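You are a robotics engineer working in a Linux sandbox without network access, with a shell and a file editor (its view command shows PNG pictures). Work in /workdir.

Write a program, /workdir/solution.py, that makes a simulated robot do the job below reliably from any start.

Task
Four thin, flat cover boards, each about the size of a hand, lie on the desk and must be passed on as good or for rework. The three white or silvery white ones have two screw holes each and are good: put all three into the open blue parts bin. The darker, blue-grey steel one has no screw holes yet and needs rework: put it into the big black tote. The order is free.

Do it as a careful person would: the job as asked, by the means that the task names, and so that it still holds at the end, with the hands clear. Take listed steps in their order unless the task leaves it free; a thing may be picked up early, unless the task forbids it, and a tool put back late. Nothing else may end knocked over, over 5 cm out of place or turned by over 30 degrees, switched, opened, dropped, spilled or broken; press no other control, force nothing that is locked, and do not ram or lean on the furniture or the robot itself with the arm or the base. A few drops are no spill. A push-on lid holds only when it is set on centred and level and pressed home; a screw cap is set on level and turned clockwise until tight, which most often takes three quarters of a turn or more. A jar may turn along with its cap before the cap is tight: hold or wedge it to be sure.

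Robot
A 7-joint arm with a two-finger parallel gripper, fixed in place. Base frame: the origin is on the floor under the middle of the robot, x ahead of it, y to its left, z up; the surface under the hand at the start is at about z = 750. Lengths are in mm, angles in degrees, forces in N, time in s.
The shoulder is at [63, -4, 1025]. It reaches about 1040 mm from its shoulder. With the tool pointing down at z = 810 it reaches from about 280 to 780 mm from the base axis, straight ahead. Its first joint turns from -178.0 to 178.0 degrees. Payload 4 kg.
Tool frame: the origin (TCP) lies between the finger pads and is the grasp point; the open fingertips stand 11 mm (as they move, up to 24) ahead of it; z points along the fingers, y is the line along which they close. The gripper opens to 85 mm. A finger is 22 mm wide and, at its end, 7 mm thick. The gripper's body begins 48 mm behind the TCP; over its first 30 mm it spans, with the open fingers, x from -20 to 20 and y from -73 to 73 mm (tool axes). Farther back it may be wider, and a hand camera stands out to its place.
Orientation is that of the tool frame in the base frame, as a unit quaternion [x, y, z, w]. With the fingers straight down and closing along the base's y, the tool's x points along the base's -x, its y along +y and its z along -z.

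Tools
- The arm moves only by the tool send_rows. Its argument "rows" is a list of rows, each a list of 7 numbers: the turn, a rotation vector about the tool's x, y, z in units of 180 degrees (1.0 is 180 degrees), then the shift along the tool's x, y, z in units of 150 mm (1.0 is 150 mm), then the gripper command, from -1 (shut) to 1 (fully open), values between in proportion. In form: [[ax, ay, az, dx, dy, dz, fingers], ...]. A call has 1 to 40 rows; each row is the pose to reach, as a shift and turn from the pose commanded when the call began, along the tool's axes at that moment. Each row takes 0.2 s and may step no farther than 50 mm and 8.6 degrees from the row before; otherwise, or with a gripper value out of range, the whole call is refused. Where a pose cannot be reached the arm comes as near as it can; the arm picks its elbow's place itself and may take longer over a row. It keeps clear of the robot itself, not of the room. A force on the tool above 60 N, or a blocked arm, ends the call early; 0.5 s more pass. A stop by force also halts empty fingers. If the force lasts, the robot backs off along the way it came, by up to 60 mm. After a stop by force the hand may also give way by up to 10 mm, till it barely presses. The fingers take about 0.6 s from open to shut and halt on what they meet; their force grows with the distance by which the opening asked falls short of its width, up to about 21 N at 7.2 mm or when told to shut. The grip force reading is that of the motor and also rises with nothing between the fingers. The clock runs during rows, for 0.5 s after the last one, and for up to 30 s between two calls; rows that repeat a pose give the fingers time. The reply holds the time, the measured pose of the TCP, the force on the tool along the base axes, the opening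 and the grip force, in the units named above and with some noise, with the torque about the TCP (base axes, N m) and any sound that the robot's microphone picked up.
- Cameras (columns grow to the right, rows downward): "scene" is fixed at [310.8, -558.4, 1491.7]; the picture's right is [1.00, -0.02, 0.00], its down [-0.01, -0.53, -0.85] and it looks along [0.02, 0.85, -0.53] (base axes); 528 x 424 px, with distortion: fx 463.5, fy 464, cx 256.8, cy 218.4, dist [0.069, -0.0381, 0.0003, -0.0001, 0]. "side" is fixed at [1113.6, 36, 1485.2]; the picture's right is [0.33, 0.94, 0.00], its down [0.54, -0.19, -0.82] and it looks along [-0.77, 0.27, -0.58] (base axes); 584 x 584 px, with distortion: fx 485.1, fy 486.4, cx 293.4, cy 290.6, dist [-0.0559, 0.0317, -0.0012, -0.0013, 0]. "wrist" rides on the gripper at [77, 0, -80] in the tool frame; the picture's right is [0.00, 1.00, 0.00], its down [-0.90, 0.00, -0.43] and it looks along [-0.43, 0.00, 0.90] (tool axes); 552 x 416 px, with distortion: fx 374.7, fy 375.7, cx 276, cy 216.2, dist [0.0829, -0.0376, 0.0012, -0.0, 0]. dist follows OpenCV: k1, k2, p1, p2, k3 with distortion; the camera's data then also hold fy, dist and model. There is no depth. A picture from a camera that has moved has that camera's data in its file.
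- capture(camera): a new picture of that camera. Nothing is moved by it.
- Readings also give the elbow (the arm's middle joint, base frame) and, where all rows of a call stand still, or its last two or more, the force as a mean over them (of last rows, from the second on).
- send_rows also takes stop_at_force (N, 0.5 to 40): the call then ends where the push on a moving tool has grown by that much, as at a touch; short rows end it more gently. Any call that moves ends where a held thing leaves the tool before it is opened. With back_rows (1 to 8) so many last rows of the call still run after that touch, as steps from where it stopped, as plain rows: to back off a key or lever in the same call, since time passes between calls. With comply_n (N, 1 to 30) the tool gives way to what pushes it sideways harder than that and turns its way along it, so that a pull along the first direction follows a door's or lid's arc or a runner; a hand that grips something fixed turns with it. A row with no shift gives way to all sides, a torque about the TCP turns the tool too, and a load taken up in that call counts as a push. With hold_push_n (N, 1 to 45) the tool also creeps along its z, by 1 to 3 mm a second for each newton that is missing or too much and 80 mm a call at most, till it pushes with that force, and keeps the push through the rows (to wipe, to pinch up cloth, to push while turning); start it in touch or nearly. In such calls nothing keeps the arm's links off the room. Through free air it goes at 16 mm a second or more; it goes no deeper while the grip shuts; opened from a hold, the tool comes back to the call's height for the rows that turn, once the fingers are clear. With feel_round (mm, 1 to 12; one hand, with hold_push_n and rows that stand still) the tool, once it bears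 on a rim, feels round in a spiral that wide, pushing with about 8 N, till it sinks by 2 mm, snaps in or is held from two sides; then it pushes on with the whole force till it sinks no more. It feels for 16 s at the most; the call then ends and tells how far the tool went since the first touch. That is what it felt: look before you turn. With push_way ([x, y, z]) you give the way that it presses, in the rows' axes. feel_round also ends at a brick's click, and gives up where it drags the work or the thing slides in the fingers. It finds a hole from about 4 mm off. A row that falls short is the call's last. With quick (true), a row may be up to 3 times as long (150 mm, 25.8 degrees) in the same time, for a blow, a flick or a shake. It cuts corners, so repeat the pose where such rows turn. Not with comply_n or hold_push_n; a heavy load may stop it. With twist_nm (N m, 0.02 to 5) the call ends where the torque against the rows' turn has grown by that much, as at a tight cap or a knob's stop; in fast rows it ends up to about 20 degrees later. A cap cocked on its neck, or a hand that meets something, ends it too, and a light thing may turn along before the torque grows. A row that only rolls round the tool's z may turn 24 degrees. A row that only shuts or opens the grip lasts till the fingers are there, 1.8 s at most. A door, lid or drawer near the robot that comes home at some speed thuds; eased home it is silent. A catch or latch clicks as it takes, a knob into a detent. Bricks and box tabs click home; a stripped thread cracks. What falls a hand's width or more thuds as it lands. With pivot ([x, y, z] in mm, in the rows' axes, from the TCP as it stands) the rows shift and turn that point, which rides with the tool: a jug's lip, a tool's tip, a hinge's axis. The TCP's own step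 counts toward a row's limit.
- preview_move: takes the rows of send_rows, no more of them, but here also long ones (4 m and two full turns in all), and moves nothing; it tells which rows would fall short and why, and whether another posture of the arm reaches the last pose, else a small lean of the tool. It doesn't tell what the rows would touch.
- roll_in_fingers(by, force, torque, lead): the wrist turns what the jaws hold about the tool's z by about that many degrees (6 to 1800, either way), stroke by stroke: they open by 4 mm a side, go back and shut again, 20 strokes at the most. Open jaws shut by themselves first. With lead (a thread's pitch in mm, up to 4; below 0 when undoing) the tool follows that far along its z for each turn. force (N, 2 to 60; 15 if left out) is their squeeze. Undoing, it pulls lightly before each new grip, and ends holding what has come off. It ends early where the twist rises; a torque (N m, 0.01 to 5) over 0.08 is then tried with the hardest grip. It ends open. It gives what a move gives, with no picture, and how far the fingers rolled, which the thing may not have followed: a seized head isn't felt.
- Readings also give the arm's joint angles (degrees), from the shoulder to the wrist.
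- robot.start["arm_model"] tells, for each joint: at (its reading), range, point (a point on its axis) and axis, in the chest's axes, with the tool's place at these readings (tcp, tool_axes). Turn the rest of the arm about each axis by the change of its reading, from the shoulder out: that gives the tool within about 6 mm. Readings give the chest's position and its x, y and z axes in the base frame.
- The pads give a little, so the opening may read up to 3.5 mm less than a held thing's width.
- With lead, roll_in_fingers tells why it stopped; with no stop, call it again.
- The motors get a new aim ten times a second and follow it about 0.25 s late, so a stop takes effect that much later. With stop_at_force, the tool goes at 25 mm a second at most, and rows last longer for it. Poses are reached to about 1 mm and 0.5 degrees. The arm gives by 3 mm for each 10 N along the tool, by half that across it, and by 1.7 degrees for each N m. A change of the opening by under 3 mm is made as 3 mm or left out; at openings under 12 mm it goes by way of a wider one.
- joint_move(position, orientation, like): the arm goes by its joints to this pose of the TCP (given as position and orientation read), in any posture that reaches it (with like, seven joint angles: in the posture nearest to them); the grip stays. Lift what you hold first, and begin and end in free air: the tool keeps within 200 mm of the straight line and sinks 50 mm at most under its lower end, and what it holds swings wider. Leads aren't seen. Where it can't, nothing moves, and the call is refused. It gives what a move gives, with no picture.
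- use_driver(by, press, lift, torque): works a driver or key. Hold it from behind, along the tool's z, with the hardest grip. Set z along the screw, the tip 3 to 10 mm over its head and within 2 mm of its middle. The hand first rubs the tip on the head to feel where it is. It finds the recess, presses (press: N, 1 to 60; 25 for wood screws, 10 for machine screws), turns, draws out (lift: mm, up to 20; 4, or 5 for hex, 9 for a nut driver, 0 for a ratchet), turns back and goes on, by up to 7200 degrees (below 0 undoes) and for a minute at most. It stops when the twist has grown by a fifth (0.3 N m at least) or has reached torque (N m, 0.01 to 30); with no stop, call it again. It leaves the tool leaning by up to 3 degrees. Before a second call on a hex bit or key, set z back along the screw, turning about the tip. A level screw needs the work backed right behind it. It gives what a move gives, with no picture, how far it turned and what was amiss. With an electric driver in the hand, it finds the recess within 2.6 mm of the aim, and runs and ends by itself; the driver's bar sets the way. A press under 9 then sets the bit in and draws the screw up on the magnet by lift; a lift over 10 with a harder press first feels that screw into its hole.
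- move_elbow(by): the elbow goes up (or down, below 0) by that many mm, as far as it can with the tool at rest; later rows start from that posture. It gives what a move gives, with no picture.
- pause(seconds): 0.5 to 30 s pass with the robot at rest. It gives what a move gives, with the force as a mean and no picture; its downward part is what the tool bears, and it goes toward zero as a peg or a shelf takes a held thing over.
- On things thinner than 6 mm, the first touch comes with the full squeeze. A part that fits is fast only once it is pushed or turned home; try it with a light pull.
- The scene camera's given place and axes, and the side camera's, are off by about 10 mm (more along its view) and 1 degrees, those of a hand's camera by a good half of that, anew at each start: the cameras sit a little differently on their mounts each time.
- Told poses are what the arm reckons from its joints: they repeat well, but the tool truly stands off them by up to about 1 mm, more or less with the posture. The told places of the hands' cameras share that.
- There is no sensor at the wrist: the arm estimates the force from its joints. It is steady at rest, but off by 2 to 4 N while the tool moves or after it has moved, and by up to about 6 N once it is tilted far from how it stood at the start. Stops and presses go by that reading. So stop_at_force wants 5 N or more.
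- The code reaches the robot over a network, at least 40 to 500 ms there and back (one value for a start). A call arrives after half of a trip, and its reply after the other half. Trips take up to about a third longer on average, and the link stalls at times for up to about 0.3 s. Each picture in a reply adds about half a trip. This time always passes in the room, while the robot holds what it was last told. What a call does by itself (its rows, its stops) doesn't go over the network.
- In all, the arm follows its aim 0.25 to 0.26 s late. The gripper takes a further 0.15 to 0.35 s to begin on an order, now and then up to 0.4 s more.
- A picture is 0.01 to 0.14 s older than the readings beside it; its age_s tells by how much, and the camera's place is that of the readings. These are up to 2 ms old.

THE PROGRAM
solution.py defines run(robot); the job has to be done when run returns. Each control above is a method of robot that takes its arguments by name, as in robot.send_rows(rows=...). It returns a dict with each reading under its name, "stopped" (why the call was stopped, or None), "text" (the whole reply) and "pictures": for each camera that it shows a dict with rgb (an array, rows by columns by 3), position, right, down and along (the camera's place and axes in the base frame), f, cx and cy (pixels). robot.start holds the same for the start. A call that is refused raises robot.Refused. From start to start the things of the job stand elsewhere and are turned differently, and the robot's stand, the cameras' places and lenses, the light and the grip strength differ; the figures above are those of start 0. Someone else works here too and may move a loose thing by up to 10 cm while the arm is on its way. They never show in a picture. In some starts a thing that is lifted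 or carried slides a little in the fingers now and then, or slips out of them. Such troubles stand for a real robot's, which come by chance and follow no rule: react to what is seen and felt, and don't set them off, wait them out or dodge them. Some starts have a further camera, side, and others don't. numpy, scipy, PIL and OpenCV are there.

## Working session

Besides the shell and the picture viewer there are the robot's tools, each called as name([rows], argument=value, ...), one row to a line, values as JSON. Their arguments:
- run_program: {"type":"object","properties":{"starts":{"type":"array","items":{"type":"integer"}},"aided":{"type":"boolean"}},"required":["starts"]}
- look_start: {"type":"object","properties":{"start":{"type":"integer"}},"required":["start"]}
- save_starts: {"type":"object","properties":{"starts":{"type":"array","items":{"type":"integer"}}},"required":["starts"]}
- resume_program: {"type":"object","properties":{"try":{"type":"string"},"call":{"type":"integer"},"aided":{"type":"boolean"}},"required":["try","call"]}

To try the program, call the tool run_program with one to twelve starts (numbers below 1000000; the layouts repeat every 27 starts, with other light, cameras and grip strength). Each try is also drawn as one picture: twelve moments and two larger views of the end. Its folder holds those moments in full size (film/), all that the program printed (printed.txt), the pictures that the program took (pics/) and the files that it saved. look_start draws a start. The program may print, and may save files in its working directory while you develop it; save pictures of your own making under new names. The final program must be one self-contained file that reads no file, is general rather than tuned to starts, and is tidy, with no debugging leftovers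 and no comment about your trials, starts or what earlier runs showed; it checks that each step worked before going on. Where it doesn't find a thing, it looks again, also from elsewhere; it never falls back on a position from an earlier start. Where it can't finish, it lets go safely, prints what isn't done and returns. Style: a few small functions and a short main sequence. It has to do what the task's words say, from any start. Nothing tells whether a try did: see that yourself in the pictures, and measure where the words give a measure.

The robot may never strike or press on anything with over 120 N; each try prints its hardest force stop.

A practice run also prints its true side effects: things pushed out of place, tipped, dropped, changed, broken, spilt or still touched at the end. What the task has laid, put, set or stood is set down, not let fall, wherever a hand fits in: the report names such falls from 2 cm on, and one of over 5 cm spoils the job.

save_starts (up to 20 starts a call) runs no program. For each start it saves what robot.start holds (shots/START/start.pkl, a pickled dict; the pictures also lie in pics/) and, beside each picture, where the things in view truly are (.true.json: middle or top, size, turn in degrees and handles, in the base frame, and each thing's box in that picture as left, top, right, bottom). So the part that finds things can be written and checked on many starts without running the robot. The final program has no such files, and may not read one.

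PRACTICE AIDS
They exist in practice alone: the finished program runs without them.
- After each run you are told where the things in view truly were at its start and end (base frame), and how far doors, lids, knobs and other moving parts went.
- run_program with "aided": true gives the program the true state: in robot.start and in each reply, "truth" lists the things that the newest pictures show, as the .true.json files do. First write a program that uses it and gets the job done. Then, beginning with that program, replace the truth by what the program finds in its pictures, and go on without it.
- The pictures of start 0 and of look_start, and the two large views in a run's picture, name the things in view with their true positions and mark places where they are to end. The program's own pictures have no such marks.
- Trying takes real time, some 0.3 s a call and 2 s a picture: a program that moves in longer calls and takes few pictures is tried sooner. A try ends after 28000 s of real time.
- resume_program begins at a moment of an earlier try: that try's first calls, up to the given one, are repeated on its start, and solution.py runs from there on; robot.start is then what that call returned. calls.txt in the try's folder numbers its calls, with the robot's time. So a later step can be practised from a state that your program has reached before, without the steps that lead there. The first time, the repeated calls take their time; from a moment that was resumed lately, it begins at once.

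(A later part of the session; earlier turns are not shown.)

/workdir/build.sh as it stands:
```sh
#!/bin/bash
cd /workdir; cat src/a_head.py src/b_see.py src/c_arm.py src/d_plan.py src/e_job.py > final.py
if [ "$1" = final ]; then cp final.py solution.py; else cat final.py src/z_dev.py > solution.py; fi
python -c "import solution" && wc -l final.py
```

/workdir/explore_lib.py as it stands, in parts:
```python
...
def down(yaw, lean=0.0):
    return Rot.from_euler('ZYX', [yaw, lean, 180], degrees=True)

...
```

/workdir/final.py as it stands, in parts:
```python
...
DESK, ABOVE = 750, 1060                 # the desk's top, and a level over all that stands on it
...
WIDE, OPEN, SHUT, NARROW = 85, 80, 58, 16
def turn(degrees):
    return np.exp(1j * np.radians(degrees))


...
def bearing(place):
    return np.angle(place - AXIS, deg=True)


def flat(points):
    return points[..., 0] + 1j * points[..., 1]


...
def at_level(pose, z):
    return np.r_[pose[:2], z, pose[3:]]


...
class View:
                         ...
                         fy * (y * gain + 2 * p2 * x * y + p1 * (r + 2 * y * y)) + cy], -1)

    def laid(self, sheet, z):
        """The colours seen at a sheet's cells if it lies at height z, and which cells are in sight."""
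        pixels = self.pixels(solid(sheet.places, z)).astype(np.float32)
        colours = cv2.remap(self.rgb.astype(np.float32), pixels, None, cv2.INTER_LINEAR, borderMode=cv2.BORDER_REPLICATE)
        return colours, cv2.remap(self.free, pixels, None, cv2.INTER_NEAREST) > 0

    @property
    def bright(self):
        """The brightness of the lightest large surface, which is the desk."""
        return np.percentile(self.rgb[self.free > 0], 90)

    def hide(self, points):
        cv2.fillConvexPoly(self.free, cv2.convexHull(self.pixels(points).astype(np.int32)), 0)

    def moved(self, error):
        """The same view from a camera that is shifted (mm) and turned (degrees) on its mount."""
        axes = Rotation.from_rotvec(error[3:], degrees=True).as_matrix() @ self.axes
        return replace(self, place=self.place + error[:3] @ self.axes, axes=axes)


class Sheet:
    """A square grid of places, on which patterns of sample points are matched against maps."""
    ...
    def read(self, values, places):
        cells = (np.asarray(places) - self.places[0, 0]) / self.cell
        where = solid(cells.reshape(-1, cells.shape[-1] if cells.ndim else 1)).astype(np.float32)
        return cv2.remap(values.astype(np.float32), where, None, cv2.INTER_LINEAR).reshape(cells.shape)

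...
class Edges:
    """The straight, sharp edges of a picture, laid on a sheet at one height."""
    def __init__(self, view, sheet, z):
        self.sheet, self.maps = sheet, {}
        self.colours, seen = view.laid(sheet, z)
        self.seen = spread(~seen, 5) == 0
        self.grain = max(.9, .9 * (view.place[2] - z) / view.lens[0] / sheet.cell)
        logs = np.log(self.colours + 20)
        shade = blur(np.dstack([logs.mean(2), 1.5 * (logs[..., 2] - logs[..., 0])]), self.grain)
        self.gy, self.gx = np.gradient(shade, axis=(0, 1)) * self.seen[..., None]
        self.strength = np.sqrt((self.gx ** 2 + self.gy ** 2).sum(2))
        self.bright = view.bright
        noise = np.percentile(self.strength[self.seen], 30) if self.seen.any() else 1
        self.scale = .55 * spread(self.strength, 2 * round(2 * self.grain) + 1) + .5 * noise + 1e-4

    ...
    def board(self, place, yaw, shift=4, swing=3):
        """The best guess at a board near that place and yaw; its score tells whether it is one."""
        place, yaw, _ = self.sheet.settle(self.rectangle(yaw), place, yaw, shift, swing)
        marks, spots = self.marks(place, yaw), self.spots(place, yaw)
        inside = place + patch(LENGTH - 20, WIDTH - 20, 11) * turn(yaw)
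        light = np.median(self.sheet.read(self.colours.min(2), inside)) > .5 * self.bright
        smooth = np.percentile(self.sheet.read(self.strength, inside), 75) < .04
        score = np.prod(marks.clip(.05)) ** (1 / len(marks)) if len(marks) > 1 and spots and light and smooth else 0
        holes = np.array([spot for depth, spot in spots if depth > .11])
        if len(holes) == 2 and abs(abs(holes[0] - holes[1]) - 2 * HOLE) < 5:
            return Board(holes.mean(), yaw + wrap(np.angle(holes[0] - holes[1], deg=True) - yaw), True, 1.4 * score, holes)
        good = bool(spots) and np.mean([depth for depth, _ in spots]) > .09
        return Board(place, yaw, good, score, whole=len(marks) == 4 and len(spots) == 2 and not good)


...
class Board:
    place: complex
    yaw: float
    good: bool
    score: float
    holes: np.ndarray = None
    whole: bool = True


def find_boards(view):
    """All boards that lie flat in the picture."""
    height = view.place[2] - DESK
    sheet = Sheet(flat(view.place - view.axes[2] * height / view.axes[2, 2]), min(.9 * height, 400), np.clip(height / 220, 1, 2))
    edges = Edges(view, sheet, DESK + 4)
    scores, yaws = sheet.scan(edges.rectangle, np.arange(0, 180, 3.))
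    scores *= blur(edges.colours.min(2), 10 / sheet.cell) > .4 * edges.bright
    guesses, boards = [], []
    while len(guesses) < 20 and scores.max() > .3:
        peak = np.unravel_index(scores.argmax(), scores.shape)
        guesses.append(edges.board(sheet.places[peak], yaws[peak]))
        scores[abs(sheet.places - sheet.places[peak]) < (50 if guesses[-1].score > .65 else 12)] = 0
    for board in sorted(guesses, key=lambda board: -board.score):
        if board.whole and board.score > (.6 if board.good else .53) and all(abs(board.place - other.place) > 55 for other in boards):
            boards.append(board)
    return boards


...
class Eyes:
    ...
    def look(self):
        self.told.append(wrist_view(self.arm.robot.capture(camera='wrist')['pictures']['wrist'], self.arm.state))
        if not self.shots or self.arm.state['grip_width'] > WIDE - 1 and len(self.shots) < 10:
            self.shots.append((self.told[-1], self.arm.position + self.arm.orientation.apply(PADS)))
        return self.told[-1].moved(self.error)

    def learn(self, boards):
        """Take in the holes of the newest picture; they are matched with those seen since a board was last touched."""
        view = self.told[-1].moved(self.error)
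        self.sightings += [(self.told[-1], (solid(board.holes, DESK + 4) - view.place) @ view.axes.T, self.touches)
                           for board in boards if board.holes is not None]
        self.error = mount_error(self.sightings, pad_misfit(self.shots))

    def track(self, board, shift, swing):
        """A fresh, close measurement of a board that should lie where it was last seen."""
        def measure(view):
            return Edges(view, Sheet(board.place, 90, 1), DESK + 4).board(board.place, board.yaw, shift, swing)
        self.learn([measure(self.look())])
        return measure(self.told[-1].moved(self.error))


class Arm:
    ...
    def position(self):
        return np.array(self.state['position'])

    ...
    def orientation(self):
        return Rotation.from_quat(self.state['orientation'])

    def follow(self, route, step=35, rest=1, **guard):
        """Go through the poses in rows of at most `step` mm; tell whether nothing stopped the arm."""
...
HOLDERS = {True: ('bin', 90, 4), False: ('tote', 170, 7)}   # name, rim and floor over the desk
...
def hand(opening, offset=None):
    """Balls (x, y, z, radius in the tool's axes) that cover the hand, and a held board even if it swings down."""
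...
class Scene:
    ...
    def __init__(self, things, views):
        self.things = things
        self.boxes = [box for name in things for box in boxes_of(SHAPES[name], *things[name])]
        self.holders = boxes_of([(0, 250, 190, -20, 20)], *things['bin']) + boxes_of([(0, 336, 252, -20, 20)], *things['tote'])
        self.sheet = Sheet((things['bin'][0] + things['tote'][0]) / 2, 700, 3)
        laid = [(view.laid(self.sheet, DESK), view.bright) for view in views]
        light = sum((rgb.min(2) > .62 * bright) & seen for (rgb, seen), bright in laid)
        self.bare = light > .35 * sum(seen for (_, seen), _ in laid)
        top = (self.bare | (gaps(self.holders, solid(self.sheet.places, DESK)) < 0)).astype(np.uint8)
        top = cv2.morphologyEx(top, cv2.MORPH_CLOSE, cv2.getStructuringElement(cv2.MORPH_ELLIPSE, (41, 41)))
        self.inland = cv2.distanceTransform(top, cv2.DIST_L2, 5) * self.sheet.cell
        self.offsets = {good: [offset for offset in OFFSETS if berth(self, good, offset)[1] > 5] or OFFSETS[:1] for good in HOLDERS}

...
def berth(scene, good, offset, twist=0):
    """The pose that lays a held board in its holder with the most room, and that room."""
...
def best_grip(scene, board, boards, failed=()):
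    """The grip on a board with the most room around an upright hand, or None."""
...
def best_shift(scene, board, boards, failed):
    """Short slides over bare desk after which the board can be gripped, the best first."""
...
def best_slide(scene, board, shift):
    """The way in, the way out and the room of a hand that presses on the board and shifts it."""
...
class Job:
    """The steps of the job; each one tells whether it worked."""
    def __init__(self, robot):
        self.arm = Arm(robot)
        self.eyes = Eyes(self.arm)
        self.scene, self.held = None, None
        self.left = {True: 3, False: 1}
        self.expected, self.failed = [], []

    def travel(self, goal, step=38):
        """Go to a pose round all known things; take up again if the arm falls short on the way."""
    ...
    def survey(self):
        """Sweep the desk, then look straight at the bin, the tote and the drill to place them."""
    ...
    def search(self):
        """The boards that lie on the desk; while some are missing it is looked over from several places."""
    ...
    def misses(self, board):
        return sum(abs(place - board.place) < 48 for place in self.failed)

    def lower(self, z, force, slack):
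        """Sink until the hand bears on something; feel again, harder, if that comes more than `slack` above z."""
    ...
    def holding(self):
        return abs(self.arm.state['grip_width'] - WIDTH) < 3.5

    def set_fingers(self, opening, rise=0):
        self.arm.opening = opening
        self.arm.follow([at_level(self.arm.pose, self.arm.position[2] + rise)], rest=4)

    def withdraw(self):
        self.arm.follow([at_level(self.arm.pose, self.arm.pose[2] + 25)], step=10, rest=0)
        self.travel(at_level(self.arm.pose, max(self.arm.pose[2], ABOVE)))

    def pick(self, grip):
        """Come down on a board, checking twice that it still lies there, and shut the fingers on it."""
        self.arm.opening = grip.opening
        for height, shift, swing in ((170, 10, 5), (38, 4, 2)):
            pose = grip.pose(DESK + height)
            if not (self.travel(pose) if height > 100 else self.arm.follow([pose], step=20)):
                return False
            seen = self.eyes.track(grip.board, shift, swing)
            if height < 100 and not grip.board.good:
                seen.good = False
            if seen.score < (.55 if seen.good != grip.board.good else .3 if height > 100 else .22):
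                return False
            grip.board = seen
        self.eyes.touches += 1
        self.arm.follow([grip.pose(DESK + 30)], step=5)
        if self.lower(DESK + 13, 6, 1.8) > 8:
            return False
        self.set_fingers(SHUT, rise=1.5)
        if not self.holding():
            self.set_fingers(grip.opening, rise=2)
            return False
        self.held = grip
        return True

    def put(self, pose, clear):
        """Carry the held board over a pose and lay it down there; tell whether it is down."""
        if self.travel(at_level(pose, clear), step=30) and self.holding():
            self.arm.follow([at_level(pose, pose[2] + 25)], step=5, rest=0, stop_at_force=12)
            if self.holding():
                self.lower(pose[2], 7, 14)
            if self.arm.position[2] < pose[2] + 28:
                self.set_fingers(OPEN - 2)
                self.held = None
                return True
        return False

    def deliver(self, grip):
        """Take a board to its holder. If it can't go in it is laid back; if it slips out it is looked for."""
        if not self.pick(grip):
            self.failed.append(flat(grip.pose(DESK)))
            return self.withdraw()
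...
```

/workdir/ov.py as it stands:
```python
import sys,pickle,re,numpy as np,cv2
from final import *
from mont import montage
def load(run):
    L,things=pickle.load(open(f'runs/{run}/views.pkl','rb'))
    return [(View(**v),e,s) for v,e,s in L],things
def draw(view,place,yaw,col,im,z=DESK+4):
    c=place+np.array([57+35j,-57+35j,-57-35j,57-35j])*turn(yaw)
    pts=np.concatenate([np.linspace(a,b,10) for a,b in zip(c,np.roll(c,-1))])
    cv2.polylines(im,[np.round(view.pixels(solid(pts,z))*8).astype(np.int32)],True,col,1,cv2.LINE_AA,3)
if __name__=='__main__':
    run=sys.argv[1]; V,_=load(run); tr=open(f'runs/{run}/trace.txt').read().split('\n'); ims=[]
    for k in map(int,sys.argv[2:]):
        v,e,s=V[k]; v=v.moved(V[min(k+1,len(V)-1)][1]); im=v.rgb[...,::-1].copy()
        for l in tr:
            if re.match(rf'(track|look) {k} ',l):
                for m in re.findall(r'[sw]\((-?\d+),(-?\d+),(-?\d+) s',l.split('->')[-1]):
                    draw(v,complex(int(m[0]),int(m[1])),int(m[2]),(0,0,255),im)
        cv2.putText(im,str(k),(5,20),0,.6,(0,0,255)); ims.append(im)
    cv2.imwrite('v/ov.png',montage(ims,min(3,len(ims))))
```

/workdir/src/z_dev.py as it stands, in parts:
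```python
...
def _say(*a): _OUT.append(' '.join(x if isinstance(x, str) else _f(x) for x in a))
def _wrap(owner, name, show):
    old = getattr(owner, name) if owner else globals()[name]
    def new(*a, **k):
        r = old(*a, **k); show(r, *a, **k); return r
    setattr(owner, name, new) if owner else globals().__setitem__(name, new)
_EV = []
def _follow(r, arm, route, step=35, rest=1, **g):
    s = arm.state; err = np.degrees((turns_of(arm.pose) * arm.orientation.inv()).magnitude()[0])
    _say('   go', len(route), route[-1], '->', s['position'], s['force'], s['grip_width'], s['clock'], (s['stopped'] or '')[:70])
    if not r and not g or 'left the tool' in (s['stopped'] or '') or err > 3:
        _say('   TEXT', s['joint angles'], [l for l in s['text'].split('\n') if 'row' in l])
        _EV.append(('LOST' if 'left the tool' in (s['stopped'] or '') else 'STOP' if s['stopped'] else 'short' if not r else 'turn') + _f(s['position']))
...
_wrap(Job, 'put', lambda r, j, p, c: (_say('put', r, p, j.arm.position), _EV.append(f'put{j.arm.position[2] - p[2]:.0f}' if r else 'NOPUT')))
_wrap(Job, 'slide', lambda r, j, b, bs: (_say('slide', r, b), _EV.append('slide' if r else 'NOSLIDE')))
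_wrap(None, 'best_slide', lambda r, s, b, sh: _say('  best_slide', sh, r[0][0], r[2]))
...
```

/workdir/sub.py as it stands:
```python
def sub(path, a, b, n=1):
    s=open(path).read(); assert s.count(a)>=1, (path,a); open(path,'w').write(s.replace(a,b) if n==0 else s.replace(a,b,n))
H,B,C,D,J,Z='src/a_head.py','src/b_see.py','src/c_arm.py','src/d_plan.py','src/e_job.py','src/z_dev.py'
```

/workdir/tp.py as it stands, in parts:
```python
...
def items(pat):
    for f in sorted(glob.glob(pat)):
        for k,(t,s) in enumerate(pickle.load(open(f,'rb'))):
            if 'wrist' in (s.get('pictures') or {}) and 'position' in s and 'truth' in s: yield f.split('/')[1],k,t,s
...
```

```bash
cd /workdir && python - <<'E'
from sub import *
sub(D,"offset)[1] > 5] or","offset)[1] > 8] or")
# pallor
sub(B,"""        light = np.median(self.sheet.read(self.colours.min(2), inside)) > .5 * self.bright
""","""        colour = np.array([np.median(self.sheet.read(self.colours[..., i], inside)) for i in range(3)])
        light = colour.min() > .5 * self.bright
""")
sub(B,"""        return Board(place, yaw, good, score, whole=len(marks) == 4 and len(spots) == 2 and not good)""",
"""        red, _, blue = np.log((colour + 1) / self.desk)
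        return Board(place, yaw, good, score, None, len(marks) == 4 and len(spots) == 2 and not good, 3 * red - 2 * blue)""")
sub(B,"""        self.bright = view.bright
""","""        self.bright, self.desk = view.bright, view.desk
""")
sub(B,"""    def hide(self, points):""","""    @property
    def desk(self):
        \"\"\"The colour of the bare desk.\"\"\"
        colours = self.rgb[self.free > 0][::7]
        return np.median(colours[np.argsort(abs(colours.mean(1) - .88 * self.bright))[:len(colours) // 4]], 0) + 1

    def hide(self, points):""")
sub(B,"""    whole: bool = True
""","""    whole: bool = True
    pallor: float = 0       # above zero if lighter and less blue than the desk
""")
sub(B,"""    def track(self, board, shift, swing):""","""    def track(self, board, shift, swing, z=DESK + 4):""")
sub(B,"""90, 1), DESK + 4).board(board.place, board.yaw, shift, swing)
        self.learn([measure(self.look())])
""","""90, 1), z).board(board.place, board.yaw, shift, swing)
        self.learn([measure(self.look())])
""")
s=open(B).read()
i=s.index("    def track(self"); 
s=s[:i]+'''    def track(self, board, shift, swing):
        """A fresh, close measurement of a board that should lie where it was last seen."""
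        self.learn([measure(self.look(), board, DESK + 4, shift, swing)])
        return measure(self.told[-1].moved(self.error), board, DESK + 4, shift, swing)
'''
s=s.replace('''def find_boards(view):''','''def measure(view, board, z, shift, swing):
    """The board as the view shows it at level z, within `shift` and `swing` of where it is thought to lie."""
    return Edges(view, Sheet(board.place, 80 + shift, 1), z).board(board.place, board.yaw, shift, swing)


def find_boards(view):''')
open(B,'w').write(s)
E
cat src/e_job.py | sed -n '/    def pick/,$p' > /tmp/old_tail.py; python - <<'E'
s=open('/workdir/src/e_job.py').read()
i=s.index("    def pick(self")
s=s[:i]+'''    def pick(self, grip):
        """Come down on a board, checking twice that it still lies there, and shut the fingers on it."""
        self.arm.opening = grip.opening
        for height, shift, swing in ((170, 10, 5), (38, 4, 2)):
            pose = grip.pose(DESK + height)
            if not (self.travel(pose) if height > 100 else self.arm.follow([pose], step=20)):
                return False
            seen = self.eyes.track(grip.board, shift, swing)
            if height < 100 and not grip.board.good:
                seen.good = False
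            if seen.score < (.55 if seen.good != grip.board.good else .28):
                return False
            grip.board = seen
        self.eyes.touches += 1
        self.arm.follow([grip.pose(DESK + 30)], step=5)
        if self.lower(DESK + 13, 6, 1.8) > 8:
            return False
        self.set_fingers(SHUT, rise=1.5)
        if not self.holding():
            self.set_fingers(grip.opening, rise=2)
            return False
        self.held = grip
        return True

    def put(self, pose, clear):
        """Carry the held board over a pose and lay it down there; tell whether it is down."""
        if self.travel(at_level(pose, clear), step=30) and self.holding():
            self.arm.follow([at_level(pose, pose[2] + 25)], step=5, rest=0, stop_at_force=12)
            if self.holding():
                self.lower(pose[2], 7, 14)
            if self.arm.position[2] < pose[2] + 28 or not self.holding():
                self.set_fingers(OPEN - 2)
                return True
        return False

    def lies_there(self, pose, offset):
        """Rise from a board that has been let go at a pose, and see whether it lies there."""
        board, z = Board(flat(pose) + offset * turn(pose[3]), pose[3], True, 0), min(self.arm.position[2] - pose[2], 10) + pose[2] - 12
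        self.withdraw(DESK + 230)
        return measure(self.eyes.look(), board, z, 20, 8).score > .3

    def lay_back(self):
        """Lay the held board where it came from, or else on whatever is under the hand."""
        if not self.put(self.held.pose(DESK + 16), DESK + 100) and self.holding():
            self.lower(DESK + 16, 7, ABOVE)
            self.set_fingers(OPEN - 2)
        self.withdraw()

    def face_down(self, board, boards):
        """Whether a board without holes is a good one that has turned over in a fall."""
        if not self.fallen or abs(board.place - self.steel) < 20 and self.left[False]:
            return False
        return not self.left[False] or board.pallor > .03 or any(abs(other.place - self.steel) < 20 for other in boards if not other.good)

    def deliver(self, grip, good):
        """Take a board to its holder. If it can't go in it is laid back; if it slips out it is looked for."""
        if not self.pick(grip):
            self.failed.append(flat(grip.pose(DESK)))
            return self.withdraw()
        good, start = good or grip.board.good, self.arm.pose
        self.expected = [place for place in self.expected if abs(place - grip.board.place) > 30]
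        self.arm.follow([at_level(start, DESK + 45)], step=10, rest=0)
        pose, _ = berth(self.scene, good, grip.offset, start[3] - bearing(flat(start)))
        if self.holding() and self.put(pose, DESK + HOLDERS[good][1] + 60) and self.lies_there(pose, grip.offset):
            self.left[good] = max(self.left[good] - 1, 0)
        elif self.holding():
            self.lay_back()
            self.expected.append(grip.board.place)
            self.survey()
        else:
            self.fallen |= good
            self.expected.append(flat(self.arm.pose))
        self.withdraw()

    def slide(self, board, boards):
        """Press on a board that can't be gripped where it lies and slide it to where it can."""
        for shift in best_shift(self.scene, board, boards, self.failed)[:4]:
            way_in, way_out, room = best_slide(self.scene, board, shift)
            if room > 10:
                break
        else:
            return False
        self.arm.opening = NARROW
        self.eyes.touches += 1
        hover = at_level(way_in[0], way_in[0][2] + 22)
        if self.travel(way_in[2]) and self.arm.follow([way_in[1], hover], step=15) and self.lower(way_in[0][2], 6, 9) < 16:
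            press = dict(hold_push_n=9, push_way=self.arm.orientation.inv().apply([0, 0, -1]).tolist())
            self.arm.follow([self.arm.pose], rest=4, **press)
            if self.arm.follow([at_level(way_out[0], self.arm.position[2])], step=6, **press):
                self.expected = [place + shift * (abs(place - board.place) < 30) for place in self.expected]
        way = min(way_in, way_out, key=lambda way: norm(way[0][:3] - self.arm.position))
        self.arm.follow([at_level(self.arm.pose, self.arm.pose[2] + 12), *way[1:]], step=20)
        return True

    def handle(self, boards):
        """Deliver the board that is easiest to grip, the steel one first; if none can be gripped, slide one free."""
        if not self.fallen:
            self.steel = next((board.place for board in boards if not board.good), self.steel)
        open_boards = [board for board in boards if self.misses(board) < 6]
        grips = [grip for board in open_boards if self.misses(board) < 3 and (grip := best_grip(self.scene, board, boards, self.failed))]
        if grips:
            grip = max(grips, key=lambda grip: grip.merit - 20 * grip.board.good)
            return self.deliver(grip, not grip.board.good and self.face_down(grip.board, boards))
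        board = min(open_boards, key=self.misses)
        self.failed += [board.place] * (1 if self.slide(board, boards) else 3)

    def sort(self):
        """Handle boards until none shows on the desk."""
        for _ in range(24):
            boards = self.search()
            if not boards:
                break
            self.handle(boards)


def run(robot):
    job = Job(robot)
    try:
        if job.survey():
            job.sort()
    except robot.Refused as refusal:
        print('The robot refused a move:', refusal)
        if job.holding():
            job.lay_back()
    for good, count in job.left.items():
        if count:
            print(f'Not done: {count} board(s) not seen into the {HOLDERS[good][0]}.')
'''
s=s.replace('''    def withdraw(self):
        self.arm.follow([at_level(self.arm.pose, self.arm.pose[2] + 25)], step=10, rest=0)
        self.travel(at_level(self.arm.pose, max(self.arm.pose[2], ABOVE)))''','''    def withdraw(self, level=ABOVE):
        """Lift the empty hand, gently while it is near what it has left."""
        self.held = None
        if self.arm.pose[2] < DESK + 60:
            self.arm.follow([at_level(self.arm.pose, self.arm.pose[2] + 25)], step=10, rest=0)
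        self.travel(at_level(self.arm.pose, max(self.arm.pose[2], level)))''')
s=s.replace("        self.expected, self.failed = [], []\n","        self.expected, self.failed = [], []\n        self.steel, self.fallen = 0j, False\n")
open('/workdir/src/e_job.py','w').write(s)
E
python - <<'E'
from sub import *
sub(Z,"s['grip_width'], s['clock']","s['grip_width'], s['gripper_force'], s['clock']")
sub(Z,"_wrap(Job, 'slide'","_wrap(None, 'measure', lambda r, v, b, z, s, w: s > 15 and (_say('check', len(_LOG) - 1, b, z, '->', r), _EV.append(f'c{r.score:.2f}')))\n_wrap(Job, 'face_down', lambda r, j, b, bs: (_say('face_down', r, b.pallor, j.steel), r and _EV.append('FACEDOWN')))\n_wrap(Job, 'slide'")
E
./build.sh; python - <<'E'
from final import *
from ov import load
import re,glob
S=[];W=[]
for run in sorted(glob.glob('runs/01[56]*')):
    V,things=load(run[5:])
    for k,(v,e,s) in enumerate(V):
        if k>=7 and s['position'][2]>1000 and k<15:
            for b in find_boards(v.moved(e)):
                if not b.good: S.append((round(b.pallor,2),round(b.score,2)))
print(sorted(S))
E
```

```text
901 final.py
[(np.float64(-0.39), np.float32(0.73)), (np.float64(-0.35), np.float32(0.66)), (np.float64(-0.3), np.float32(0.67)), (np.float64(-0.28), np.float32(0.67)), (np.float64(-0.26), np.float32(0.65)), (np.float64(-0.17), np.float32(0.59)), (np.float64(-0.17), np.float32(0.65)), (np.float64(-0.14), np.float32(0.63)), (np.float64(-0.11), np.float32(0.62)), (np.float64(-0.1), np.float32(0.61)), (np.float64(-0.1), np.float32(0.7)), (np.float64(-0.09), np.float32(0.72)), (np.float64(-0.08), np.float32(0.65)), (np.float64(-0.08), np.float32(0.73)), (np.float64(-0.07), np.float32(0.65)), (np.float64(-0.07), np.float32(0.75)), (np.float64(-0.06), np.float32(0.67)), (np.float64(-0.06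), np.float32(0.67)), (np.float64(-0.06), np.float32(0.69)), (np.float64(-0.06), np.float32(0.73)), (np.float64(-0.05), np.float32(0.67)), (np.float64(-0.05), np.float32(0.83)), (np.float64(-0.04), np.float32(0.68)), (np.float64(-0.04), np.float32(0.77)), (np.float64(-0.04), np.float32(0.84)), (np.float64(-0.03), np.float32(0.61)), (np.float64(-0.03), np.float32(0.65)), (np.float64(-0.03), np.float32(0.67)), (np.float64(-0.03), np.float32(0.69)), (np.float64(-0.03), np.float32(0.71)), (np.float64(-0.03), np.float32(0.74)), (np.float64(-0.03), np.float32(0.75)), (np.float64(-0.02), np.float32(0.8)), (np.float64(-0.01), np.float32(0.73)), (np.float64(0.0), np.float32(0.69)), (np.float64(0.03), np.float32(0.8))]
```

```bash
cd /workdir && sed -i 's/board.pallor > .03/board.pallor > .05/' src/e_job.py && ./build.sh
```

```text
901 final.py
```

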